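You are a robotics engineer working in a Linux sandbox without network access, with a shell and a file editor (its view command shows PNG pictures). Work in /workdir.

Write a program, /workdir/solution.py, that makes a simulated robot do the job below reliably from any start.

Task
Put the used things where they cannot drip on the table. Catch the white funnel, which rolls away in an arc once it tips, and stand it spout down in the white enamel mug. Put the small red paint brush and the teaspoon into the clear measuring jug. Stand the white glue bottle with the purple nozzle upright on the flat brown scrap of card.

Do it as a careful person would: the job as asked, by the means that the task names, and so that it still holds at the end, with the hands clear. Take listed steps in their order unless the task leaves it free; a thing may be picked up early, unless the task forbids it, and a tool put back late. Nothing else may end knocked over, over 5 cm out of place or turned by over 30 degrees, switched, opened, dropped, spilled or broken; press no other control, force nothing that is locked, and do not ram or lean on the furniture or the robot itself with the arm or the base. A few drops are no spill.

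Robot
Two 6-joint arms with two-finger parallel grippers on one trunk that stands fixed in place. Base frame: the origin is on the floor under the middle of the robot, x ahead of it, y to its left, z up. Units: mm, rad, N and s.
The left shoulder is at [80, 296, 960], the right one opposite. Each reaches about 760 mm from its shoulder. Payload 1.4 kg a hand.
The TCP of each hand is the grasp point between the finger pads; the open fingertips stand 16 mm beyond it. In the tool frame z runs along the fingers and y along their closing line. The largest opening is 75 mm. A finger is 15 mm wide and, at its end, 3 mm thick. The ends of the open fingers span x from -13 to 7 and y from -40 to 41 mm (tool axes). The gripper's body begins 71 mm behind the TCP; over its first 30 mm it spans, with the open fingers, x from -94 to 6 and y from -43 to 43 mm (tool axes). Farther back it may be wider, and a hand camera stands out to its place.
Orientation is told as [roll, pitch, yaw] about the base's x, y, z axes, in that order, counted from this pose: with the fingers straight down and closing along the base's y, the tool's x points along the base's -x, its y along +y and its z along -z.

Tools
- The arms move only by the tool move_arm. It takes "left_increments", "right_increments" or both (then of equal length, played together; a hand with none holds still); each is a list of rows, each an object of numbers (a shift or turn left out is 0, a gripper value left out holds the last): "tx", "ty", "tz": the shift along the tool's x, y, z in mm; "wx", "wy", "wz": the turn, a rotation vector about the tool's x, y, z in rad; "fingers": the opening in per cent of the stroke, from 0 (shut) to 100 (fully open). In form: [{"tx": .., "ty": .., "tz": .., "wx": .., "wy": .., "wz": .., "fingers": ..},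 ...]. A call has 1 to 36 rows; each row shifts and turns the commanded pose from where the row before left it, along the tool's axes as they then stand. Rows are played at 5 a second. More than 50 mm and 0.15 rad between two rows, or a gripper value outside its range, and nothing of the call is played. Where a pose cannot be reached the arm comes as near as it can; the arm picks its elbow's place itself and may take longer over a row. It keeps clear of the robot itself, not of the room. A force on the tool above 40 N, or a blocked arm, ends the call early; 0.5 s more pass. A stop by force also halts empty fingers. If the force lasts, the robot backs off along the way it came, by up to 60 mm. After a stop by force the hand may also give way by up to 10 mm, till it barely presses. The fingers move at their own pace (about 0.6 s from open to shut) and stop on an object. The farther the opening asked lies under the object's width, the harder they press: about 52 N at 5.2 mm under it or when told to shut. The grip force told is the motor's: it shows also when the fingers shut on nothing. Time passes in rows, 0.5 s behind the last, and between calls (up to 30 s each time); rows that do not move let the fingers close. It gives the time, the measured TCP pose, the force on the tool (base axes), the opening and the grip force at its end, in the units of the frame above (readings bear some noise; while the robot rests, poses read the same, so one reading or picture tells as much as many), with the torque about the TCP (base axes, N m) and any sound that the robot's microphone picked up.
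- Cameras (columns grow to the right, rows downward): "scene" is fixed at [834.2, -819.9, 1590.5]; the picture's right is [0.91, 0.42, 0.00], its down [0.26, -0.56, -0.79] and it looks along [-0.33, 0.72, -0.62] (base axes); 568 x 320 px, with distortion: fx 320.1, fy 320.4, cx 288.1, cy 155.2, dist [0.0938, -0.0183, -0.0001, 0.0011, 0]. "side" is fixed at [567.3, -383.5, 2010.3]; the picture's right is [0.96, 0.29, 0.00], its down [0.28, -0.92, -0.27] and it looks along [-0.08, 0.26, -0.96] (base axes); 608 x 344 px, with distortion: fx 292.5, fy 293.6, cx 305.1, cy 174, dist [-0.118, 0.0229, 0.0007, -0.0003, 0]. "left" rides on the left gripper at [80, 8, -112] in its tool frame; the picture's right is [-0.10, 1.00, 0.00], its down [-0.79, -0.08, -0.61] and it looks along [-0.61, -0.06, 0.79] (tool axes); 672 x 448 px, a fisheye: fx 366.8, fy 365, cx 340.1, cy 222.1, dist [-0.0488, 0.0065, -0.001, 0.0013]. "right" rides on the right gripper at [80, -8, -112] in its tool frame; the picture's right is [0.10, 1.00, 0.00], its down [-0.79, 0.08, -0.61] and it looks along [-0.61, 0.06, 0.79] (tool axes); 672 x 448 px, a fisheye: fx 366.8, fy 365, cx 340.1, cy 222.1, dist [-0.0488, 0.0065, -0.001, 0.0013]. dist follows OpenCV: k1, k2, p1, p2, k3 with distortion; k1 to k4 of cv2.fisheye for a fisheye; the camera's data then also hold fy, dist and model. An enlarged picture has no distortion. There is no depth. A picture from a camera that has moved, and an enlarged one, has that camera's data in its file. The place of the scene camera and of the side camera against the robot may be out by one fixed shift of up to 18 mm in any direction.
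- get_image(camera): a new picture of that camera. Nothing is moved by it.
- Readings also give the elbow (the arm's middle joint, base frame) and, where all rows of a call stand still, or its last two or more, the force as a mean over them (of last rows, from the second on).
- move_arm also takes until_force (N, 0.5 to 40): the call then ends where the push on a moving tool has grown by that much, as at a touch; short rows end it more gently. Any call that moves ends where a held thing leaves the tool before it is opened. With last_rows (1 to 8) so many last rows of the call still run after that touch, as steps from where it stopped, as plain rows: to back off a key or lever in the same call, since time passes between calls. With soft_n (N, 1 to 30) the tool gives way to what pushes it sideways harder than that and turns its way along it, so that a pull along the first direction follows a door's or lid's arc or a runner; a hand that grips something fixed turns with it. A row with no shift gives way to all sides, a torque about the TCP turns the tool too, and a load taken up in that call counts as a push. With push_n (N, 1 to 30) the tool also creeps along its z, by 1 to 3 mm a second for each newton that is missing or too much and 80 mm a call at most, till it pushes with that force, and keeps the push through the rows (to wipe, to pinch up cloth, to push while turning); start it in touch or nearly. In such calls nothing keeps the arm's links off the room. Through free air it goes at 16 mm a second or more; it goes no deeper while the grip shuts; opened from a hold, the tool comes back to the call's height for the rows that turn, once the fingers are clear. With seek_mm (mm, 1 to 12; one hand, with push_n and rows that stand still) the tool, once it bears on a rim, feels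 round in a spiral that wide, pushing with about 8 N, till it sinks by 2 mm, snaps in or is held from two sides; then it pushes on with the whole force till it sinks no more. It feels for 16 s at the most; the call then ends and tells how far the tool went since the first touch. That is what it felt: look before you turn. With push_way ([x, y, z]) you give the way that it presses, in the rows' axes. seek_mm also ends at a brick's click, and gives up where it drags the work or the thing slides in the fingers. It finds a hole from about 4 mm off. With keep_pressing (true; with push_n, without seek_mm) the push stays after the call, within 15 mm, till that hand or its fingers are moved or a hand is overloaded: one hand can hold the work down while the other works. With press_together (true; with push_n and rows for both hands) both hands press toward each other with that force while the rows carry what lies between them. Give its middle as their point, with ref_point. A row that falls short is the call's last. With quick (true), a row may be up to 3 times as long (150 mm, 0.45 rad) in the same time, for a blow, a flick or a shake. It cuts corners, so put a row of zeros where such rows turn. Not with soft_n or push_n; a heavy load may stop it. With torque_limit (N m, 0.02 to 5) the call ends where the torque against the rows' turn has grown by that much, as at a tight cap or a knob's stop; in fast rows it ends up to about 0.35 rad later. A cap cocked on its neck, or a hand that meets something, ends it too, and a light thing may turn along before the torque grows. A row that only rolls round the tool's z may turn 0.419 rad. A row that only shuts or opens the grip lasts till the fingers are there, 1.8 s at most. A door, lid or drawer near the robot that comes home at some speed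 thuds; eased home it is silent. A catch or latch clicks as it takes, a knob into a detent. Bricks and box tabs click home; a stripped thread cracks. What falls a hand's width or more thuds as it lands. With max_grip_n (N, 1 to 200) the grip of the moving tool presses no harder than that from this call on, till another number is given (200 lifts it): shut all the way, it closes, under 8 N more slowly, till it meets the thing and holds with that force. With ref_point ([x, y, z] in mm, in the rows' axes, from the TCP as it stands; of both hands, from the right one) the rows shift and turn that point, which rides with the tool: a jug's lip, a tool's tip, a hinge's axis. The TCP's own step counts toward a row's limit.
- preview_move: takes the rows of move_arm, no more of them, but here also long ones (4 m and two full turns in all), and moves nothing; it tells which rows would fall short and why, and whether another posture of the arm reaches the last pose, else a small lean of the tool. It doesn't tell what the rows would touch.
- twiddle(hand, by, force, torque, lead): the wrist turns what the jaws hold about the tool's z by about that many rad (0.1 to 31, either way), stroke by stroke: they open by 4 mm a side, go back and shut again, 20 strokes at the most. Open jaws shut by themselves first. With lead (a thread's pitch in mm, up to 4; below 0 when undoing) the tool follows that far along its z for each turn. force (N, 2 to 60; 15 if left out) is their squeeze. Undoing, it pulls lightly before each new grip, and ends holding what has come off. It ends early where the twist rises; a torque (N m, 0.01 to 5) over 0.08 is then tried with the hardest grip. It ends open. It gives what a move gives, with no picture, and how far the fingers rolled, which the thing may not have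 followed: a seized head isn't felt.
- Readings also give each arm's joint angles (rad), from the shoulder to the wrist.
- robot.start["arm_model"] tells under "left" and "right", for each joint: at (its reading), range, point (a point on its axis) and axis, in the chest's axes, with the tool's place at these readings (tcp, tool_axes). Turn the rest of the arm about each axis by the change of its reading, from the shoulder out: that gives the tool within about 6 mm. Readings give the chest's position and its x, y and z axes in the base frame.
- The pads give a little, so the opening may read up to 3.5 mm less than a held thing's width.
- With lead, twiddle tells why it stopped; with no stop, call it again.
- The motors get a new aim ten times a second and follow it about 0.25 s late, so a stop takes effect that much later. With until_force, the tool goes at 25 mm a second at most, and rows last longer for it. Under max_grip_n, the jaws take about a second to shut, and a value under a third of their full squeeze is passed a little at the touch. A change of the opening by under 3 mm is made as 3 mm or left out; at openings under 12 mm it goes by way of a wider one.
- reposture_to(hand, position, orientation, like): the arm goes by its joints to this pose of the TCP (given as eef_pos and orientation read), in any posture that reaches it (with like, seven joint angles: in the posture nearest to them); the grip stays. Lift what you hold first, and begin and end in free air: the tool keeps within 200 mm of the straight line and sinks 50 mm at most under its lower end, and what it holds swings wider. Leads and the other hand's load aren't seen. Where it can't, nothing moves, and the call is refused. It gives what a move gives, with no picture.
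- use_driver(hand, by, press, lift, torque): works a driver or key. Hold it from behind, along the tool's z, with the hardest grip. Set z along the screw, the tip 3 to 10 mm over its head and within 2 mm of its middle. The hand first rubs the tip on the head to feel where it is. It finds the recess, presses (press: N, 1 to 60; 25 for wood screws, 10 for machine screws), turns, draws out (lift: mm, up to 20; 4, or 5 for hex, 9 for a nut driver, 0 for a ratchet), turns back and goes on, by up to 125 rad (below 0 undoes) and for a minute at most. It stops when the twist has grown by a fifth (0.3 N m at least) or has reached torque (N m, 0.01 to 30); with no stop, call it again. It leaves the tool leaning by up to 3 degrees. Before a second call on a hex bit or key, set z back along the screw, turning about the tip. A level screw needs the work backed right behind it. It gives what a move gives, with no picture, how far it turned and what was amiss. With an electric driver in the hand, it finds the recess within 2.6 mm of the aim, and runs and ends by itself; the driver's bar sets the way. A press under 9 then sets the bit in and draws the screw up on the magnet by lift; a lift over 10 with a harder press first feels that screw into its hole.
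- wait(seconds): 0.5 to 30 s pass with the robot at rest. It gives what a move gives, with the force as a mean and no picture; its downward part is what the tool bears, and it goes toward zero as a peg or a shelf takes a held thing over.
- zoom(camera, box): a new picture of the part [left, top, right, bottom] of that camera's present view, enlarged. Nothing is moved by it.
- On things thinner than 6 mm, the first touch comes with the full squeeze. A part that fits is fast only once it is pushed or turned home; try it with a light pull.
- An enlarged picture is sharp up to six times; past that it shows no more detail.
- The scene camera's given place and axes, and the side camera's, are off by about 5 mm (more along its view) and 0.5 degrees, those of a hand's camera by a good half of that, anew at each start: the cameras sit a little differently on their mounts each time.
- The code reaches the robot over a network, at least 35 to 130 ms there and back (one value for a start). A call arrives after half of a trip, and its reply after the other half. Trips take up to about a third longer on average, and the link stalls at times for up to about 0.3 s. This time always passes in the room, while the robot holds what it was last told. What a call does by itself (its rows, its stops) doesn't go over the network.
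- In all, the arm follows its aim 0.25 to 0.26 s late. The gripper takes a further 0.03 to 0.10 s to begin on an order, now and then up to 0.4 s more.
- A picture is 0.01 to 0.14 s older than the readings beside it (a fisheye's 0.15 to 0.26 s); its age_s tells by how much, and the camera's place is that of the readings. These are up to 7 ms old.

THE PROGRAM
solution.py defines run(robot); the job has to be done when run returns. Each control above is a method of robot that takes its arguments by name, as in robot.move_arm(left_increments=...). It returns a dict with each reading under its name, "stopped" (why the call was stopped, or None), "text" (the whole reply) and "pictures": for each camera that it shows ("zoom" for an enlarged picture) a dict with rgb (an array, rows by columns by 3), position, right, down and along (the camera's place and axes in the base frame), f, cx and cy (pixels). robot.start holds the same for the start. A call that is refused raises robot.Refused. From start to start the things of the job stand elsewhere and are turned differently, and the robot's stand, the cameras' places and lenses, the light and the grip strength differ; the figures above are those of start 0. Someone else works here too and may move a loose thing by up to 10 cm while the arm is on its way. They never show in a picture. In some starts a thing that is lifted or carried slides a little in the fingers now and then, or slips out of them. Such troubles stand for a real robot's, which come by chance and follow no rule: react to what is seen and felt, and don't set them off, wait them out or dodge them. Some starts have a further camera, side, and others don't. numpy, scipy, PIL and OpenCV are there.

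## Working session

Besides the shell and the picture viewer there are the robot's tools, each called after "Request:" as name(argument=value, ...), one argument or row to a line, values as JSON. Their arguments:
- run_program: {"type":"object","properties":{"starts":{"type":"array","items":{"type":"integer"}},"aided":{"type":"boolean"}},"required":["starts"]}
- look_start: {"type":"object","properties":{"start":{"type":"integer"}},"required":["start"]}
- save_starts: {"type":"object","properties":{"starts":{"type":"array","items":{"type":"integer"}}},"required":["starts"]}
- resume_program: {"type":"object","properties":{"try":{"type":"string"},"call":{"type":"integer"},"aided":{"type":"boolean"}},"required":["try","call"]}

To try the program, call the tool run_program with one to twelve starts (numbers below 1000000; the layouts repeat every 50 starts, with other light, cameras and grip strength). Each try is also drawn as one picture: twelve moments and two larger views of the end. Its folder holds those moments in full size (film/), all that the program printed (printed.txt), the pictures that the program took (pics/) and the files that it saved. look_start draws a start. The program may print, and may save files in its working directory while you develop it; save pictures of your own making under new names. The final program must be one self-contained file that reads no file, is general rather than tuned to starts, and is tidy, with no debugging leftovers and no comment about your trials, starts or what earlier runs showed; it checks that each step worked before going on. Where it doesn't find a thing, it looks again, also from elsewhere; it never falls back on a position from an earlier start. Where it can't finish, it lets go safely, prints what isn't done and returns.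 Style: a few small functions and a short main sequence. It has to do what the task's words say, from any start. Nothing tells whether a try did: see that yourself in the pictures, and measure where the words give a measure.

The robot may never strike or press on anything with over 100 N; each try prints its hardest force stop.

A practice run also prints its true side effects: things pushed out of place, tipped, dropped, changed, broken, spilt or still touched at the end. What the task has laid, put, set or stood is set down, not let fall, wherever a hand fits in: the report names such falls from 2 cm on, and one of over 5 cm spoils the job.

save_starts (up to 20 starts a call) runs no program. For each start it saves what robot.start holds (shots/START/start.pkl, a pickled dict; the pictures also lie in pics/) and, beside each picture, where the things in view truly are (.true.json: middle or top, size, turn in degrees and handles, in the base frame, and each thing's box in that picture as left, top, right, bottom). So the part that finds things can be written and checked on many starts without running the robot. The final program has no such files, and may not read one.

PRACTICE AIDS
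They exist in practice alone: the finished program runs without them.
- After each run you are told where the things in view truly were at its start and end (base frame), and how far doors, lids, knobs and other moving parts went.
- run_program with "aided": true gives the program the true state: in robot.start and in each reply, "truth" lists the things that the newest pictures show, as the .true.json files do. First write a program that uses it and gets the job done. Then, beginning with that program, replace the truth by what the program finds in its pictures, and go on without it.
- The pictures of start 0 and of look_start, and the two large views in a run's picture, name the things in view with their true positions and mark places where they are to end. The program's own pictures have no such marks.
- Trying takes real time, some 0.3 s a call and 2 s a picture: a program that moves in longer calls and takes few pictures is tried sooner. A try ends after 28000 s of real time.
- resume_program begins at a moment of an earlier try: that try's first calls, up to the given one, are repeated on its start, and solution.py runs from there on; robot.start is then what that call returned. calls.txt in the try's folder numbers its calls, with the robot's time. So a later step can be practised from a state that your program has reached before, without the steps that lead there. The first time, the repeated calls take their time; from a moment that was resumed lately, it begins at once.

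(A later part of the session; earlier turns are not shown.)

```bash
cd /workdir; ls -la . src dev; wc -l src/*.py dev/*.py; cat src/a_base.py src/b_views.py
```

```text
.:
total 76
drwxr-xr-x  8 agent agent  4096 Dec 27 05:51 .
drwxr-xr-x 22 root  root   4096 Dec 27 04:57 ..
drwxr-xr-x  3 agent agent  4096 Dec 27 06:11 dev
drwxr-xr-x  2 agent agent  4096 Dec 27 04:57 pics
drwxr-xr-x 28 agent agent  4096 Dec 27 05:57 runs
drwxr-xr-x 62 agent agent  4096 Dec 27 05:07 shots
-rw-r--r--  1 agent agent 42411 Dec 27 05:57 solution.py
drwxr-xr-x  2 agent agent  4096 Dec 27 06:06 src
drwxr-xr-x  3 agent agent  4096 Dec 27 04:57 start0

dev:
total 96
drwxr-xr-x 3 agent agent 4096 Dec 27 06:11 .
drwxr-xr-x 8 agent agent 4096 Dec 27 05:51 ..
drwxr-xr-x 2 agent agent 4096 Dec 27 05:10 __pycache__
-rw-r--r-- 1 agent agent 1721 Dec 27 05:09 cam.py
-rw-r--r-- 1 agent agent 2691 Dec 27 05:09 kin.py
-rw-r--r-- 1 agent agent 2933 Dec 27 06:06 lib.py
-rw-r--r-- 1 agent agent 6065 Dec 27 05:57 main_aided.py
-rw-r--r-- 1 agent agent  265 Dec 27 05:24 main_survey.py
-rw-r--r-- 1 agent agent  773 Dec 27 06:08 mkcache.py
-rw-r--r-- 1 agent agent 2984 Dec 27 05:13 reg.py
-rw-r--r-- 1 agent agent  448 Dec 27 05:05 sheet.py
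-rw-r--r-- 1 agent agent  855 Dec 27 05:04 summ.py
-rw-r--r-- 1 agent agent 1246 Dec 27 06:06 t_fit.py
-rw-r--r-- 1 agent agent  461 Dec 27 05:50 t_handy.py
-rw-r--r-- 1 agent agent 1384 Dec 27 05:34 t_hull.py
-rw-r--r-- 1 agent agent 1939 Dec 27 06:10 t_model.py
-rw-r--r-- 1 agent agent  600 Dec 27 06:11 t_over.py
-rw-r--r-- 1 agent agent 1325 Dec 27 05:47 t_plan.py
-rw-r--r-- 1 agent agent  862 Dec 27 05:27 t_settle.py
-rw-r--r-- 1 agent agent 1924 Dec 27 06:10 t_shape.py
-rw-r--r-- 1 agent agent 1746 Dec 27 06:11 t_shape2.py
-rw-r--r-- 1 agent agent  488 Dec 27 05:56 t_shots.py
-rw-r--r-- 1 agent agent  546 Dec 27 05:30 t_show.py

src:
total 68
drwxr-xr-x 2 agent agent 4096 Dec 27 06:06 .
drwxr-xr-x 8 agent agent 4096 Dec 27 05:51 ..
-rw-r--r-- 1 agent agent 6012 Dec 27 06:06 a_base.py
-rw-r--r-- 1 agent agent 9254 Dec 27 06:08 b_views.py
-rw-r--r-- 1 agent agent 4849 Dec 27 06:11 c_shapes.py
-rw-r--r-- 1 agent agent 4650 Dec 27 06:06 c_sight.py
-rw-r--r-- 1 agent agent 6513 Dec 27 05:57 d_motion.py
-rw-r--r-- 1 agent agent 5507 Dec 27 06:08 e_cell.py
-rw-r--r-- 1 agent agent 6158 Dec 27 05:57 g_plans.py
  153 src/a_base.py
  210 src/b_views.py
   84 src/c_shapes.py
   93 src/c_sight.py
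  138 src/d_motion.py
  112 src/e_cell.py
  135 src/g_plans.py
   30 dev/cam.py
   63 dev/kin.py
   51 dev/lib.py
  108 dev/main_aided.py
    7 dev/main_survey.py
   15 dev/mkcache.py
   60 dev/reg.py
   11 dev/sheet.py
   16 dev/summ.py
   18 dev/t_fit.py
   10 dev/t_handy.py
   25 dev/t_hull.py
   26 dev/t_model.py
   14 dev/t_over.py
   22 dev/t_plan.py
   13 dev/t_settle.py
   31 dev/t_shape.py
   29 dev/t_shape2.py
    8 dev/t_shots.py
   13 dev/t_show.py
 1495 total
"""Funnel into the mug, brush and teaspoon into the jug, glue bottle onto the card.

The wood grain of the table serves as a map on which the cameras and the arms'
joint offsets are calibrated. Things are found by matching their shapes in all
views, and every grip, path and release is planned clear of what was seen.
Poses are 4 x 4 matrices in the base frame; lengths are mm, angles rad.
"""
import cv2
import numpy as np
from scipy.ndimage import gaussian_filter1d, minimum_filter1d
from scipy.optimize import least_squares
from scipy.spatial import cKDTree
from scipy.spatial.transform import Rotation

TABLE = 880.0
AREA = (280, 900, -720, 640)  # x and y limits of the part of the table that is mapped
SIDE = {"left": 1, "right": -1}
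RNG = np.random.default_rng(0)


class Trouble(Exception):
    """A step did not go as planned."""


# ---------------------------------------------------------------- poses

def vec(*parts):
    return np.stack(np.broadcast_arrays(*parts), -1).astype(float)


def norm(v):
    return np.linalg.norm(v, axis=-1)


def shift(x=0.0, y=0.0, z=0.0):
    p = vec(x, y, z)
    pose = np.tile(np.eye(4), p.shape[:-1] + (1, 1))
    pose[..., :3, 3] = p
    return pose


def turn(axis, angle):
    i, j = {"x": (1, 2), "y": (2, 0), "z": (0, 1)}[axis]
    pose = shift(np.zeros(np.shape(angle)))
    pose[..., i, i] = pose[..., j, j] = np.cos(angle)
    pose[..., j, i], pose[..., i, j] = np.sin(angle), -np.sin(angle)
    return pose


def inv(pose):
    return np.linalg.inv(pose)


def apply(pose, points):
    return points @ np.swapaxes(pose[..., :3, :3], -1, -2) + pose[..., None, :3, 3]


def from_six(six):
    """Pose from a shift and a rotation vector."""
    six = np.asarray(six, float)
    pose = shift(six[..., 0], six[..., 1], six[..., 2])
    pose[..., :3, :3] = Rotation.from_rotvec(six[..., 3:].reshape(-1, 3)).as_matrix().reshape(six.shape[:-1] + (3, 3))
    return pose


def to_six(pose):
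    return np.concatenate([pose[..., :3, 3], Rotation.from_matrix(pose[..., :3, :3]).as_rotvec()], -1)


def on_table(x, y, yaw=0.0):
    return shift(x, y, TABLE) @ turn("z", yaw)


def lattice(xs, ys, zs, pitch):
    axes = [np.linspace(lo, hi, int((hi - lo) / pitch) + 1) for lo, hi in (xs, ys, zs)]
    return vec(*np.meshgrid(*axes)).reshape(-1, 3)


def evolve(merit, x, sigma, rounds, brood=240, keep=20, shrink=0.72):
    """The row of greatest merit, and that merit, found by mutating the best rows of x."""
    score = merit(x)
    for _ in range(rounds):
        best = np.argsort(-score)[:keep]
        young = x[RNG.choice(best, brood)] + RNG.normal(size=(brood, x.shape[1])) * sigma
        x, score, sigma = np.vstack([x[best], young]), np.r_[score[best], merit(young)], sigma * shrink
    return x[score.argmax()], score.max()


# ---------------------------------------------------------------- kinematics

DOWN = turn("y", np.pi)
UPPER_ARM, FOREARM, CRANK = 264.0, 252.2, 0.2402
JOINT_LOW = np.array([-2.0, -1.53, CRANK + 0.1, -1.53, -1.53, -2.05])
JOINT_HIGH = np.array([2.0, 2.05, 3.05, 1.53, 1.53, 2.05])


def links(hand, q):
    """Frames of shoulder, elbow, forearm end, wrist and tool."""
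    q = np.moveaxis(q, -1, 0)
    shoulder = shift(60, 300 * SIDE[hand], 960) @ turn("z", q[0]) @ shift(20) @ turn("y", q[1])
    elbow = shoulder @ shift(z=UPPER_ARM) @ turn("y", q[2] - CRANK)
    forearm = elbow @ shift(z=FOREARM) @ turn("y", q[3] + CRANK)
    wrist = forearm @ shift(z=74) @ turn("x", -q[4])
    return shoulder, elbow, forearm, wrist, wrist @ turn("z", q[5]) @ shift(44, 0, 166.5)


def forward(hand, q):
    return links(hand, q)[-1]


def inverse(hand, tool):
    """Joint angles for tool poses; out of reach, the elbow comes out overstretched."""
    x, y, z = np.moveaxis((tool @ shift(-44, 0, -166.5))[..., :3, 3] - [60, 300 * SIDE[hand], 960], -1, 0)
    yaw = np.arctan2(y, x)
    local = turn("z", -yaw) @ tool
    pitch = (np.arctan2(local[..., 0, 2], local[..., 2, 2]) + 1.2) % (2 * np.pi) - 1.2
    r, z = np.hypot(x, y) - 20 - 74 * np.sin(pitch), z - 74 * np.cos(pitch)
    stretch = (r * r + z * z - UPPER_ARM ** 2 - FOREARM ** 2) / (2 * UPPER_ARM * FOREARM)
    bend = np.arccos(np.clip(stretch, -1, 1)) - np.maximum(stretch - 1, 0)
    lean = np.arctan2(r, z) - np.arctan2(FOREARM * np.sin(bend), UPPER_ARM + FOREARM * np.cos(bend))
    return vec(yaw, lean, bend + CRANK, pitch - lean - bend - CRANK,
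               np.arcsin(np.clip(local[..., 1, 2], -1, 1)), np.arctan2(local[..., 1, 0], local[..., 1, 1]))


def joint_room(q):
    return np.minimum(q - JOINT_LOW, JOINT_HIGH - q).min(-1)


def read_pose(reply, hand):
    pose = shift(*reply[hand + "_eef_pos"])
    pose[:3, :3] = Rotation.from_euler("xyz", reply[hand + "_orientation"]).as_matrix()
    return pose @ DOWN


def hand_balls(opening):
    """The gripper and its camera as balls (x, y, z, radius) in the tool frame."""
    rows = [(12, 4, (3, -5)), (1, 5, (2, -8, -18)), (-13, 7, (1, -16, -32)), (-28, 9, (0, -20, -38, -55)),
            (-44, 11, (-2, -24, -44, -64, -84)), (-60, 14, (-3, -30, -57, -84))]
    fingers = [(x, side * (opening / 2 + r - 1.5), z, r) for z, r, xs in rows for x in xs for side in (-1, 1)]
    body = [(x, y, z, 19) for x in (-12, -44, -76) for y in (-26, 0, 26) for z in (-72, -90)]
    camera = [(x, 0, -120, 9) for x in (5, 20, 35, 50, 65)] + [(86, 0, -120, 23)]
    return np.array(fingers + body + camera + [(-44, 0, -115, 35)], float)


def arm_balls(hand, q, opening):
    """Centres and radii of balls that cover an arm, the hand's first."""
    parts = [[(0, 0, z, 50) for z in (0, 90, 180)],
             [(0, 0, 0, 55)] + [(x, 0, z, 44) for x, z in ((-45, 60), (-32, 125), (-16, 190))],
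             [(0, 0, 0, 48), (-15, 0, 40, 42)], [(0, 0, 5, 40), (-50, 0, 0, 38)], hand_balls(opening)]
    parts, frames = [np.array(p, float) for p in parts[::-1]], links(hand, q)[::-1]
    return (np.concatenate([apply(f, p[:, :3]) for f, p in zip(frames, parts)], -2),
            np.concatenate([p[:, 3] for p in parts]))


# ---------------------------------------------------------------- views

CELL = 1.5  # mm per pixel of a plan, which is a picture of a level plane: rows along x, columns along y
PLAN_SIZE = (int((AREA[3] - AREA[2]) / CELL), int((AREA[1] - AREA[0]) / CELL))
FAR = 3000.0
LINEAR = ((np.arange(256) / 255) ** 2.2).astype(np.float32)


def plan_to_base(z):
    return np.array([[0, CELL, AREA[0]], [CELL, 0, AREA[2]], [0, 0, z], [0, 0, 1]])


def cells_to_points(rows, columns, z):
    return vec(AREA[0] + rows * CELL, AREA[2] + columns * CELL, z)


def sample(image, u, v):
    return cv2.remap(image, u.astype(np.float32), v.astype(np.float32), cv2.INTER_LINEAR)


def blur(image, sigma):
    return cv2.GaussianBlur(image, (0, 0), sigma)


def disc(size):
    return cv2.getStructuringElement(cv2.MORPH_ELLIPSE, (int(size) | 1, int(size) | 1))


def picture_pose(picture):
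    pose = shift(*picture["position"])
    pose[:3, :3] = Rotation.from_matrix(np.array([picture[k] for k in ("right", "down", "along")]).T).as_matrix()
    return pose


def lens_matrix(picture):
    return np.array([[picture["f"], 0, picture["cx"]], [0, picture.get("fy", picture["f"]), picture["cy"]], [0, 0, 1]])


class View:
    """An undistorted picture, its camera's pose, and for each pixel how far the sight is clear."""

    def __init__(self, picture, camera, pose):
        self.camera, self.pose, self.cues = camera, pose, {}
        self.rgb, self.lens = picture["rgb"], lens_matrix(picture)
        self.clear = np.full(self.rgb.shape[:2], FAR, np.float32)
        if picture.get("model") == "fisheye":
            flat = np.array([[360.0, 0, 490], [0, 360, 310], [0, 0, 1]])
            maps = cv2.fisheye.initUndistortRectifyMap(self.lens, np.array(picture["dist"], float), np.eye(3),
                                                       flat, (980, 580), cv2.CV_32FC1)
            self.rgb = cv2.remap(self.rgb, *maps, cv2.INTER_LINEAR, borderMode=cv2.BORDER_REPLICATE)
            self.clear, self.lens = cv2.remap(self.clear, *maps, cv2.INTER_NEAREST), flat

    def matrix(self):
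        return self.lens @ inv(self.pose)[:3]

    def project(self, points):
        """Pixels and depths of points."""
        matrix = self.matrix()
        p = points @ matrix[:, :3].T + matrix[:, 3]
        return p[..., :2] / np.maximum(p[..., 2:], 1.0), p[..., 2]

    def hide(self, centres, radii):
        """Mask out what a set of balls covers."""
        pixels, depths = self.project(centres[:, None] + radii[:, None, None] * BALL)
        cover = np.full_like(self.clear, FAR)
        for k in np.argsort(-depths.min(1)):
            if depths[k].min() > 10 and abs(pixels[k]).max() < 1e4:
                cv2.fillConvexPoly(cover, cv2.convexHull(pixels[k].astype(np.int32)), depths[k].min())
        self.clear = np.minimum(self.clear, cover)

    def shows(self, points):
        pixels, depth = self.project(points)
        return (((pixels > 0) & (pixels < self.clear.shape[::-1])).all(1) & (depth > 30)).any()

    def cue(self, function):
        if function not in self.cues:
            self.cues[function] = function(self).astype(np.float32)
        return self.cues[function]

    def plan(self, image, z=TABLE):
        """The image as it would lie in the plane at height z."""
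        return cv2.warpPerspective(image, self.matrix() @ plan_to_base(z), PLAN_SIZE,
                                   flags=cv2.INTER_LINEAR | cv2.WARP_INVERSE_MAP)

    def weight(self, z=TABLE):
        """How well each cell of that plane is seen: 0 where hidden or seen too flat."""
        x, y, height = self.pose[:3, 3] - [AREA[0], AREA[2], z]
        dx = np.arange(PLAN_SIZE[1], dtype=np.float32)[:, None] * CELL - np.float32(x)
        dy = np.arange(PLAN_SIZE[0], dtype=np.float32) * CELL - np.float32(y)
        steep = height / np.sqrt(dx * dx + dy * dy + height * height)
        ahead = dx * self.pose[0, 2] + dy * self.pose[1, 2] > height * self.pose[2, 2]
        return (np.clip(3 * steep - 1.1, 0, 1) * ahead * (self.plan(self.clear, z) > 0.99 * FAR)).astype(np.float32)


def spiral(count):
    """Points spread evenly over the unit sphere."""
    z, angle = np.linspace(-1, 1, count), np.arange(count) * 2.39996
    return vec(np.sqrt(1 - z * z) * np.cos(angle), np.sqrt(1 - z * z) * np.sin(angle), z)


BALL = spiral(48)


# ---------------------------------------------------------------- calibration on the wood grain

def wood(view):
    r, g, b = np.moveaxis(view.rgb.astype(np.float32), -1, 0)
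    return (r > 45) & (r < 252) & (r - b > 0.17 * r) & (g > 0.42 * r) & (g < 0.88 * r) & (g > 1.06 * b)


def warmth(view):
    """Log of red minus blue, which glare leaves unchanged."""
    return np.log(np.maximum(LINEAR[view.rgb[..., 0]] - LINEAR[view.rgb[..., 2]], 0.004))


def grain(view):
    """Coarse and fine grain of the bare table as a plan, and where it is seen."""
    seen = cv2.erode((view.plan(view.cue(wood)) > 0.9) * (view.weight() > 0.1).astype(np.float32), disc(3))
    tone = view.plan(view.cue(warmth))

    def mean(image, sigma):
        return blur(image * seen, sigma) / (blur(seen, sigma) + 1e-4)

    bands = [mean(tone, fine) - mean(tone, coarse) for fine, coarse in ((3.3, 13), (1, 4.6))]
    return np.array([np.clip(b / np.sqrt(mean(b * b, 16) + 1e-4), -3, 3) * seen for b in bands]), seen


def grain_map(views):
    """The mean grain of several views, and where any of them sees it."""
    bands, seen = zip(*map(grain, views))
    return sum(bands) / np.maximum(sum(seen), 1), sum(seen) > 0


def table_hits(pose, rays):
    rays = rays @ np.swapaxes(pose[..., :3, :3], -1, -2)
    return pose[..., None, :3, 3] + rays * ((TABLE - pose[..., 2, 3])[..., None] / rays[..., 2])[..., None]


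def register(views, chart, doubt, tries=0):
    """Move the pose that the views share, about as far as doubt (mm, rad) allows, till their grain fits the chart."""
    view, (bands, seen) = views[0], grain_map(views)
    rows, columns = np.nonzero(seen)
    if len(rows) < 4000:
        return False
    rays = apply(inv(view.pose), cells_to_points(rows, columns, TABLE))
    odds = np.maximum(norm(rays), 250) ** -2.0
    pick = RNG.choice(len(rows), 3000, p=odds / odds.sum())
    rays, values, sigma = rays[pick], bands[:, rows[pick], columns[pick]], np.repeat(doubt, 3)

    def lookup(x, band, count):
        hits = table_hits(view.pose @ from_six(x), rays[:count])
        return sample(chart[band], (hits[..., 1] - AREA[2]) / CELL, (hits[..., 0] - AREA[0]) / CELL)

    def likeness(x, band, count):
        found, own = lookup(x, band, count), values[band, :count]
        return found @ own / np.sqrt((own @ own) * ((found * found).sum(-1) + 0.1 * count))

    def polish(x, count):
        for band in (0,) * 6 + (1,) * 8:
            step = np.repeat([0.7, 0.7 / np.median(norm(rays))], 3) * (2 - band)
            found = lookup(np.vstack([x, x + np.diag(step), x - np.diag(step)]), band, count)
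            slope, error = (found[1:7] - found[7:]) / (2 * step[:, None]), values[band, :count] - found[0]
            trust = slope * (found[0] != 0) / (1 + error ** 2) * (60 / count)
            x = x + 1.4 * np.linalg.solve(trust @ slope.T + np.diag(sigma ** -2), trust @ error - x / sigma ** 2)
        return x

    starts = np.vstack([np.zeros(6), RNG.normal(size=(tries, 6)) * sigma])
    starts = np.array([polish(x, 1000) for x in starts[np.argsort(-likeness(starts, 0, 800))[:5]]])
    x = polish(starts[likeness(starts, 1, 3000).argmax()], 3000)
    view.likeness = likeness(x[None], 1, 3000)[0]
    if view.likeness < 0.3 or abs(x / sigma).max() > 4:
        return False
    pose = view.pose @ from_six(x)
    for view in views:
        view.pose = pose
    return True


def recharted(pose, old, new):
    """A pose found on a chart drawn from camera pose old, if that camera really stands at new."""
    marks = vec(pose[0, 3] + np.array([0, 100, 0]), pose[1, 3] + np.array([0, 0, 100]), TABLE)
    a, b, c = table_hits(new, apply(inv(old), marks))[:, :2] @ [1, 1j]
    change = ((b - a) - 1j * (c - a)) / 200
    return (shift(a.real, a.imag, TABLE + (pose[2, 3] - TABLE) * abs(change)) @ turn("z", np.angle(change))
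            @ shift(*-pose[:3, 3]) @ pose)


def calibrate(arms, views, chart_camera, chart_doubt):
    """Fit joint offsets, camera mounts and the chart camera's pose to registered hand views."""
    sigma = np.array([0.012, 0.017, 0.022, 0.045, 0.045, 0.045, 3, 3, 3, 0.005, 0.005, 0.005] * 2
                     + list(np.repeat(chart_doubt, 3)))

    def unpack(x):
        x = x * sigma
        for arm, part in zip(arms.values(), (x[:12], x[12:24])):
            arm.offset, arm.mount = part[:6], arm.given_mount @ from_six(part[6:])
        return chart_camera @ from_six(x[24:])

    def misfit(x):
        camera, rows = unpack(x), []
        for view in views:
            arm = arms[view.camera]
            seen = recharted(view.pose, chart_camera, camera) @ inv(arm.mount)
            rows.append(to_six(inv(forward(arm.hand, view.joints + arm.offset)) @ seen) / np.repeat([1.6, 0.005], 3))
        rows = np.ravel(rows)
        return np.r_[rows / (1 + rows ** 2 / 6) ** 0.25, x]

    return unpack(least_squares(misfit, np.zeros(len(sigma)), xtol=1e-3, ftol=1e-4).x)
```

```bash
cd /workdir; cat src/c_shapes.py src/c_sight.py
```

```text
# ---------------------------------------------------------------- shapes of the things

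# Weights for the logs of red, green and blue that make a part stand out from the table.
WHITE, PALE, STEEL, RED, PURPLE, TAN, SHADE, GLINT = np.array([
    [-4, 3.5, 2.5], [-7, 3, 4], [-12, 3, 5], [7, -9, 3], [1, -4, 4], [-8, 12, 0.5], [-15, 5, 0], [-17, 0, 22]])


def marks(points, normals, colour, line=False):
    """Rows of point, outward normal, colour weights, and whether the part shows as a line instead of an edge."""
    return np.hstack([points, normals / norm(normals)[:, None], np.tile([*colour, line], (len(points), 1))])


def lathe(colour, *rows, pitch=5.0):
    """Marks on a body with oval sections, from rows of z, half sizes along x and y, and x of the middle."""
    rows = np.array([(*row, row[1], 0) if len(row) == 2 else (*row, 0)[:4] for row in rows], float)
    run = np.r_[0, np.cumsum(norm(np.diff(rows[:, :3], axis=0)))]
    fine = np.array([np.interp(np.arange(0, run[-1], 0.1), run, column) for column in rows.T]).T
    fine = gaussian_filter1d(fine, 5, axis=0, mode="nearest")
    slope = np.gradient(fine, axis=0)
    bend = abs(np.gradient(np.unwrap(np.arctan2(slope[:, 0], slope[:, 2]))))
    index = np.unique(np.cumsum(norm(slope[:, :3]) / pitch + bend / 0.25).astype(int), return_index=True)[1]
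    rings = []
    for (z, a, b, x), (dz, da, db, dx) in zip(fine[index], slope[index]):
        angle = np.linspace(0, 2 * np.pi, max(24, 4 * int(1.5 * max(a, b) / pitch)), endpoint=False)
        c, s = np.cos(angle), np.sin(angle)
        reach = np.hypot(a * c, b * s)
        rings.append(marks(vec(x + a * a * c / reach, b * b * s / reach, z),
                           vec(c * dz, s * dz, -(a * da * c * c + b * db * s * s) / reach - dx * c), colour))
    return np.vstack(rings)


def wire(colour, path, radius):
    """Marks on a wire along a path; one of no thickness shows as a line."""
    along = np.gradient(path, axis=0)
    first = np.cross(along, [0.3, 0.7, 0.65])
    first, second = (v / norm(v)[:, None] for v in (first, np.cross(along, first)))
    normals = np.vstack([np.cos(a) * first + np.sin(a) * second for a in np.arange(24) * np.pi / 12])
    return marks(np.tile(path, (24, 1)) + radius * normals, normals, colour, radius == 0)


def ring(radius, z, beak=0):
    angle = np.arange(0, 2 * np.pi, 5 / radius)
    radius = radius + beak * np.exp(-((angle - np.pi) / 0.3) ** 2)
    return vec(radius * np.cos(angle), radius * np.sin(angle), z)


def ear(x, z, wide, high):
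    angle = np.linspace(-1.5, 1.5, 22)
    return vec(x + wide * np.cos(angle), 0, z + high * np.sin(angle))


def moved(pose, part):
    return np.hstack([apply(pose, part[:, :3]), part[:, 3:6] @ pose[:3, :3].T, part[:, 6:]])


def thinned(points, pitch):
    return points[np.unique(np.round(points[:, :3] / pitch), axis=0, return_index=True)[1]]


# Each thing's z axis points up when the thing is where it belongs; handles and the funnel's tab point along x.
FLAT = turn("y", -np.pi / 2)
PARTS = {
    "funnel": [lathe(WHITE, (0, 4), (0, 6.5), (52, 8.8), (116, 56), (117, 57.5), (125, 57.5), (125, 54)),
               moved(shift(z=124) @ inv(FLAT), lathe(WHITE, (59, 1, 11), (73, 1, 11), (77, 1, 7), (77, 0.5, 1)))],
    "mug": [lathe(WHITE, (0, 36), (0, 39), (4, 41), (74, 41)), lathe(PALE, (76, 43), (79, 43), (80, 42), (80, 39)),
            wire(-WHITE, ring(41.5, 79), 0), wire(WHITE, ear(41, 48, 31, 23), 5)],
    "jug": [lathe(SHADE, (5, 47), (140, 57)), wire(GLINT, ring(47, 3), 0), wire(GLINT, ring(58, 144, 13), 0),
            moved(shift(), lathe(SHADE, (30, 4, 9, 97), (95, 4, 9, 96), (118, 5, 9, 88), (128, 12, 9, 70)))],
    "bottle": [lathe(PURPLE, (132, 14.5), (149, 14.5), (151, 7.5), (175, 3.5), (175, 1)),
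               lathe(PALE, (0, 28, 16), (0, 31, 19), (4, 34, 22), (100, 34, 22), (128, 15, 14), (131, 13))],
    "brush": [lathe(STEEL, (0, 1, 2), (0, 4, 19), (38, 6, 20), (40, 6.5, 20.5), (78, 6.5, 20.5)),
              lathe(RED, (80, 6, 19), (104, 5, 8), (120, 5, 8), (150, 5, 12), (166, 4, 11), (176, 1, 2))],
    "spoon": [lathe(STEEL, (0, 1, 2, 2), (8, 3, 10), (24, 5, 14.5, -2), (38, 3, 10, -1), (46, 1.5, 3, 2),
                    (62, 1.5, 2, 5), (100, 1.5, 3.5, 2), (132, 1.5, 4.5, -4), (140, 1, 2, -5), pitch=4)],
    "card": [moved(shift(z=2) @ FLAT, lathe(TAN, (-59, 0.5, 1), (-59, 1, 39), (59, 1, 39), (59, 0.5, 1)))],
}
MARKS = {name: np.vstack(parts) for name, parts in PARTS.items()}
SHAPES = {name: thinned(rows[:, :3], 4) for name, rows in MARKS.items()}
RESTS = {"funnel": [shift(z=125) @ turn("x", np.pi), shift(55, 0, 5.5) @ turn("y", -1.155)],
         "bottle": [shift(), shift(88, 0, 21) @ FLAT @ turn("z", np.pi / 2)],
         "brush": [shift(88, 0, 6.5) @ FLAT], "spoon": [shift(70, 0, 7) @ FLAT],
         "mug": [shift()], "jug": [shift()], "card": [shift()]}


# ---------------------------------------------------------------- fitting and finding things

STEP = 0.75
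ACROSS = np.arange(-28, 29) * STEP  # where the colours are sampled across an outline


def logs(view):
    return np.log(view.rgb + np.float32(14))


def outline(name, pose, view, rows):
    """The marks that the view shows on the thing's outline, in the base frame."""
    rows = moved(pose, rows)
    rays = rows[:, :3] - view.pose[:3, 3]
    rays /= norm(rays)[:, None]
    facing = (rays * rows[:, 3:6]).sum(1)
    rows[:, 3:6] -= facing[:, None] * rays
    rows = rows[np.argsort(abs(facing))[:np.count_nonzero(abs(facing) < 0.15)]]
    pixels, depth = view.project(rows[:, :3])
    rows = rows[sample(view.clear, *pixels.T[:, None])[0] * (depth > 30) > np.maximum(depth, 0)] if len(rows) else rows
    if not len(rows):
        return rows
    pixels, depth = view.project(rows[:, :3] + 4.5 * rows[:, 3:6])
    size = np.median(depth) / view.lens[0, 0]
    apart = cKDTree(view.project(apply(pose, SHAPES[name]))[0]).query(pixels)[0] * size
    outer = np.nonzero((apart > 3.3) | (rows[:, 9] > 0))[0]
    return rows[outer[np.unique(np.c_[pixels * size / 4, rows[:, 9]].round()[outer], axis=0, return_index=True)[1]]]


def responses(name, pose, views, rows=None):
    """Marks on the outlines, their weights, and how much like an outline the pictures look across each."""
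    found = [(np.zeros((0, 10)), np.zeros(0), np.zeros((0, len(ACROSS))))]
    for view in views:
        if not view.shows(apply(pose, SHAPES[name][::25])):
            continue
        own = outline(name, pose, view, MARKS[name] if rows is None else rows)
        if len(own):
            pixels, depth = view.project(own[:, None, :3] + ACROSS[:, None] * own[:, None, 3:6])
            u, v = np.moveaxis(pixels, -1, 0)
            tone = np.einsum("nsc,nc->ns", sample(view.cue(logs), u, v), own[:, 6:9])
            sharp = view.lens[0, 0] / np.median(depth)
            sigma = max(0.8, 1 / sharp) / STEP
            answer = np.where(own[:, 9:] > 0, -2 * sigma ** 2 * gaussian_filter1d(tone, sigma, order=2),
                              -2.5 * sigma * gaussian_filter1d(tone, sigma, order=1))
            seen = minimum_filter1d(sample(view.clear, u, v) > depth, 7)
            found.append((own, seen[:, len(ACROSS) // 2] * np.clip(sharp, 0.4, 2), answer / (1 + abs(answer)) * seen))
    return [np.concatenate(column) for column in zip(*found)]


def fit(name, pose, views, frame, doubt, blurs=(4, 2, 0.7)):
    """Move a pose in a frame's axes, as far as doubt allows, till its outlines fit. Returns pose, match and weight."""
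    total, doubt = np.zeros(6), np.array(doubt, float)
    for width in blurs:
        now = frame @ from_six(total)
        own, weight, answer = responses(name, now @ inv(frame) @ pose, views)
        if weight.sum() < 5:
            return pose, 0.0, 0.0
        own, table = moved(inv(now), own), gaussian_filter1d(np.maximum(answer, -0.1), width / STEP) * np.sqrt(1 + width)
        lever, table = np.hstack([own[:, 3:6], np.cross(own[:, :3], own[:, 3:6])]) / STEP, table.astype(np.float32)

        def merit(x):
            u = x @ lever.T + len(ACROSS) // 2
            found = sample(table, u, np.broadcast_to(np.arange(len(own)), u.shape)) @ weight / (weight.sum() + 20)
            return found - 0.006 * (((x + total) / (doubt + 1e-9)) ** 2).sum(1)

        sigma = doubt * min(1, 3 * width / doubt[:3].max())
        total += evolve(merit, RNG.normal(size=(150, 6)) * sigma * np.linspace(0, 1.3, 150)[:, None], sigma / 3, 7, 60, 8)[0]
    pose = frame @ from_six(total) @ inv(frame) @ pose
    return (pose, *match(name, pose, views))


def match(name, pose, views, rows=None):
    """How well the pictures show a thing's outline at a pose, from 0 to 1, and how much of it they could show."""
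    _, weight, answer = responses(name, pose, views, rows)
    return answer[:, abs(ACROSS) < 1.6].max(1) @ weight / (weight.sum() + 10), weight.sum()


def middle(name, pose):
    return apply(pose, SHAPES[name]).mean(0)


def fit_resting(name, pose, views, doubt=7):
    spin = 0 if name in ("funnel", "mug", "jug") and abs(pose[2, 2]) > 0.9 else 0.15
    return fit(name, pose, views, shift(*middle(name, pose)), (doubt, doubt, 0, 0, 0, spin))


def best_spin(name, pose, views):
    """The pose turned about the thing's axis so that its last part, the one that isn't round, fits best."""
    poses = pose @ turn("z", np.arange(36) * np.pi / 18)
    scores = [match(name, p, views, PARTS[name][-1 if name != "jug" else -2])[0] for p in poses]
    return poses[gaussian_filter1d(scores, 0.7, mode="wrap").argmax()]
```

```bash
cd /workdir; cat src/d_motion.py src/e_cell.py
```

```text
# ---------------------------------------------------------------- moving

ROBOT_BODY = np.vstack([lattice((0, 150), (-220, 220), (900, 900), 20), lattice((-30, 50), (-40, 40), (900, 1700), 25)])


def between(a, b, share):
    """Poses on the straight way from a to b."""
    return a @ from_six(np.multiply.outer(share, to_six(inv(a) @ b)))


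class Arm:
    """One arm with its calibration, its commanded pose and what it holds."""

    def __init__(self, robot, hand):
        self.robot, self.hand, self.reply = robot, hand, robot.start
        self.command = read_pose(robot.start, hand)
        self.offset = np.zeros(6)
        self.mount = self.given_mount = inv(self.command) @ picture_pose(robot.start["pictures"][hand])
        self.load = np.zeros((0, 3))

    def read_joints(self):
        return inverse(self.hand, read_pose(self.reply, self.hand))

    def joints(self):
        return self.read_joints() + self.offset

    def pose(self):
        return forward(self.hand, self.joints())

    def width(self):
        return self.reply[self.hand + "_grip_width"]

    def balls(self, q=None, opening=None):
        return arm_balls(self.hand, self.joints() if q is None else q, self.width() if opening is None else opening)

    def send(self, rows, **options):
        self.reply = self.robot.move_arm(**{self.hand + "_increments": rows}, **options)
        short = any("out of reach" in key for key in self.reply)
        if self.reply["stopped"] or short:
            self.command = read_pose(self.reply, self.hand)
        return self.reply["stopped"] or ("out of reach" if short else None)

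    def play(self, way, speed, **options):
        """Follow way(share), which gives joint angles, with a soft start and end. Returns why it stopped."""
        for count in range(3, 400):
            share = np.linspace(0, 1, count + 1)
            poses = forward(self.hand, way(share ** 2 * (3 - 2 * share)) - self.offset)
            poses[0] = self.command
            steps = to_six(inv(poses[:-1]) @ poses[1:])
            if norm(steps[1:, :3]).max() < speed / 5 and norm(steps[1:, 3:]).max() < min(0.13, speed / 1400):
                break
        rows = [dict(zip(("tx", "ty", "tz", "wx", "wy", "wz"), step.tolist())) for step in steps]
        for first in range(0, count, 36):
            self.command = poses[min(first + 36, count)]
            stopped = self.send(rows[first:first + 36], **options)
            if stopped:
                return stopped
        return None

    def aimed_joints(self):
        return inverse(self.hand, self.command) + self.offset

    def swing(self, goal, speed=200):
        start = self.aimed_joints()
        stopped = self.play(lambda share: start + np.outer(share, goal - start), speed)
        if stopped:
            raise Trouble(f"the {self.hand} arm stopped: {stopped}")

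    def slide(self, goal, speed=60, **options):
        """Move the tool on a straight line. Returns why it stopped."""
        start = forward(self.hand, self.aimed_joints())
        return self.play(lambda share: inverse(self.hand, between(start, goal, share)), speed, **options)

    def reach(self, goal, speed=60, nudges=4):
        """Slide to a pose, then take out the error that friction and load leave."""
        for _ in range(1 + nudges):
            aim = self.aimed_joints() + inverse(self.hand, goal) - self.joints()
            stopped = self.slide(forward(self.hand, aim), speed)
            error = to_six(inv(self.pose()) @ goal)
            LOG(self.hand, "  reach error", goal[:3, 3] - self.pose()[:3, 3], np.degrees(norm(error[3:])).round(1), stopped, self.reply[self.hand + "_force"], 'bias', np.degrees(self.aimed_joints() - self.joints()))
            if stopped or (norm(error[:3]) < 1.5 and norm(error[3:]) < 0.02):
                break
        return stopped

    def grip(self, opening, force=200):
        self.send([{"fingers": float(np.clip(opening / 0.75, 0, 100))}], max_grip_n=force)
        return self.width()


class Space:
    """Free space for one arm among a cloud of obstacle points."""

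    def __init__(self, arm, cloud, opening=None):
        self.arm, self.tree, self.opening = arm, cKDTree(np.vstack([cloud, ROBOT_BODY]), 32), opening

    def gaps(self, centres, radii, limit=45):
        return np.minimum(self.tree.query(centres, distance_upper_bound=limit + np.max(radii))[0] - radii, limit)

    def hand_room(self, q, touching=0, limit=45):
        """Least gap of the arm from obstacles and table; so many of its first balls may touch the table."""
        centres, radii = self.arm.balls(q, self.opening)
        centres, radii = centres[..., :-2, :], radii[:-2]
        gaps = [self.gaps(centres[..., part, :], radii[part], limit).min(-1) for part in (radii < 12, radii >= 12)]
        return np.min(gaps + [(centres[..., 2] - TABLE - radii)[..., touching:].min(-1)], 0)

    def room(self, q):
        """Least gap of the arm and of what it holds."""
        load = apply(forward(self.arm.hand, q), self.arm.load)
        return np.minimum(self.hand_room(q), np.minimum(self.gaps(load, 2), load[..., 2] - TABLE).min(-1, initial=99))

    def clear(self, a, b, need):
        count = int(abs(b - a).max() / 0.035) + 3
        q = np.linspace(a, b, count)
        return self.room(q[2::4]).min() >= need and self.room(q).min() >= need

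    def route(self, goal):
        """Joint waypoints from where the arm is to goal."""
        start = self.arm.aimed_joints()
        tight = self.room(np.array([start, goal])).min() - 3
        for need, spread in ((30, 0.25), (22, 0.45), (12, 0.6)):
            if self.clear(start, goal, min(need, tight)):
                return [goal]
            vias = start + RNG.uniform(-0.1, 1.1, (300, 1)) * (goal - start) + RNG.normal(size=(300, 6)) * spread
            vias = vias[(joint_room(vias) > 0.05) & (self.room(vias) > need + 5)]
            vias = vias[np.argsort(norm(vias - start) + norm(vias - goal))[:60]]
            firsts, lasts = [], []
            for via in vias:
                out, home = (self.clear(end, via, min(need, tight)) for end in (start, goal))
                if out and home:
                    return [via, goal]
                firsts, lasts = firsts + [via] * int(out), lasts + [via] * int(home)
            for a in firsts[:8]:
                for b in lasts[:8]:
                    if self.clear(a, b, min(need, tight)):
                        return [a, b, goal]
        raise Trouble(f"no clear way for the {self.arm.hand} arm")


# ---------------------------------------------------------------- the work cell

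PARKED = np.array([-0.25, -0.75, 1.85, 1.2, 0, 0])  # joint angles of the right arm; the left mirrors them
SURVEY = np.array([[0.67, 0.15, 1.27, 1.41, -0.45, -1.88], [-0.24, 0.49, 0.72, 1.4, 0.34, -1.83],
                   [0.37, 0.1, 1.1, 1.44, -0.12, 0.38], [-0.19, 0.21, 1.33, 0.93, 0.41, 1.87],
                   [-0.56, 0.52, 0.93, 1.09, 0.67, 1.85]])
UNSEEN = np.vstack([lattice((330, 660), (-700, 700), (1055, 1055), 20), lattice((660, 660), (-700, 700), (1055, 1260), 20)])


def mirrored(hand, q):
    return q * np.where([True, False, False, False, True, True], -SIDE[hand], 1)


class Cell:
    """The arms, the cameras and what is known about the things on the table."""

    def __init__(self, robot):
        self.robot = robot
        self.arms = {hand: Arm(robot, hand) for hand in SIDE}
        self.fixed = {name: picture_pose(robot.start["pictures"][name])
                      for name in ("side", "scene") if name in robot.start["pictures"]}
        self.chart, self.sightings = None, []
        self.things, self.fixtures = {}, UNSEEN

    def other(self, arm):
        return self.arms["left" if arm.hand == "right" else "right"]

    def cloud(self, arm, without=()):
        centres, radii = self.other(arm).balls()
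        skin = (centres[:, None] + radii[:, None, None] * BALL).reshape(-1, 3)
        things = [apply(pose, SHAPES[name]) for name, pose in self.things.items() if name not in without]
        return np.vstack([self.fixtures, skin] + things)

    def travel(self, arm, goal, without=()):
        for q in Space(arm, self.cloud(arm, without)).route(goal):
            arm.swing(q)

    def park(self, arm):
        self.travel(arm, mirrored(arm.hand, PARKED))

    def masked(self, view):
        for arm in self.arms.values():
            centres, radii = arm.balls()
            if view.camera == arm.hand:
                own = hand_balls(arm.width())
                own = own[own[:, 2] > -100]
                view.hide(apply(view.pose @ inv(arm.mount), own[:, :3]), own[:, 3] + 2.5)
            else:
                view.hide(centres, radii + 7)
        return view

    def hand_view(self, arm):
        arm.reply = self.robot.wait(seconds=0.5)
        view = View(self.robot.get_image(camera=arm.hand)["pictures"][arm.hand], arm.hand, arm.pose() @ arm.mount)
        view.joints = arm.read_joints()
        return self.masked(view)

    def fixed_views(self, points):
        """Enlarged pictures from the fixed cameras that together show the points."""
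        views = []
        for name, pose in self.fixed.items():
            picture = self.robot.start["pictures"][name]
            full, local = np.array(picture["rgb"].shape[1::-1]), apply(inv(pose), points)
            pixels = cv2.projectPoints(local, np.zeros(3), np.zeros(3), lens_matrix(picture),
                                       np.array(picture.get("dist", np.zeros(5)), float))[0][:, 0]
            pixels = pixels[((pixels > 0) & (pixels < full)).all(1) & (norm(local[:, :2]) < 1.4 * local[:, 2])]
            size = full / np.clip(np.median(norm(local)) / picture["f"] / 1.15, 1.5, 5)
            while len(pixels):
                top = pixels[:, 1].min()
                corner = np.array([pixels[pixels[:, 1] < top + 0.88 * size[1], 0].min(), top]) - 0.06 * size
                corner = np.clip(corner, 0, full - size)
                zoom = self.robot.zoom(camera=name, box=np.r_[corner, corner + size].tolist())["pictures"]["zoom"]
                views.append(self.masked(View(zoom, name, pose)))
                reach = np.where(corner + size > full - 1, full, corner + 0.94 * size)
                pixels = pixels[~((pixels >= corner) & (pixels <= reach)).all(1)]
        return views

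    def raise_arms(self):
        for arm in self.arms.values():
            pose = arm.pose()
            arm.slide(shift(z=max(1015 - pose[2, 3], 0)) @ pose, 150)
            arm.swing(np.r_[arm.joints()[0], PARKED[1:]])
            arm.swing(mirrored(arm.hand, PARKED))

    def survey(self):
        """Look over the table with every camera, calibrate, and return the views."""
        fixed, views = self.fixed_views(WORK_AREA), []
        for arm in self.arms.values():
            for q in SURVEY:
                self.travel(arm, mirrored(arm.hand, q))
                views.append(self.hand_view(arm))
            self.park(arm)
        return self.settle(fixed, views)

    def settle(self, fixed, views):
        main = next(iter(self.fixed))
        for doubt, tries in (((10, 0.05), 4000), ((3, 0.008), 200)):
            self.chart = grain_map([view for view in fixed if view.camera == main])[0]
            self.sightings = [view for view in views if register([view], self.chart, doubt, tries)]
            if any(sum(view.camera == hand for view in self.sightings) < 2 for hand in SIDE):
                raise Trouble("the hand cameras could not be calibrated")
            self.fixed[main] = calibrate(self.arms, self.sightings, self.fixed[main], (doubt[0], 0.008 if tries > 200 else 0.002))
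            for view in fixed + views:
                arm = self.arms.get(view.camera)
                view.pose = forward(arm.hand, view.joints + arm.offset) @ arm.mount if arm else self.fixed[view.camera]
        self.chart = grain_map([view for view in fixed if view.camera == main])[0]
        return fixed + views


WORK_AREA = lattice((340, 800), (-620, 560), (TABLE, TABLE + 140), 35)
```

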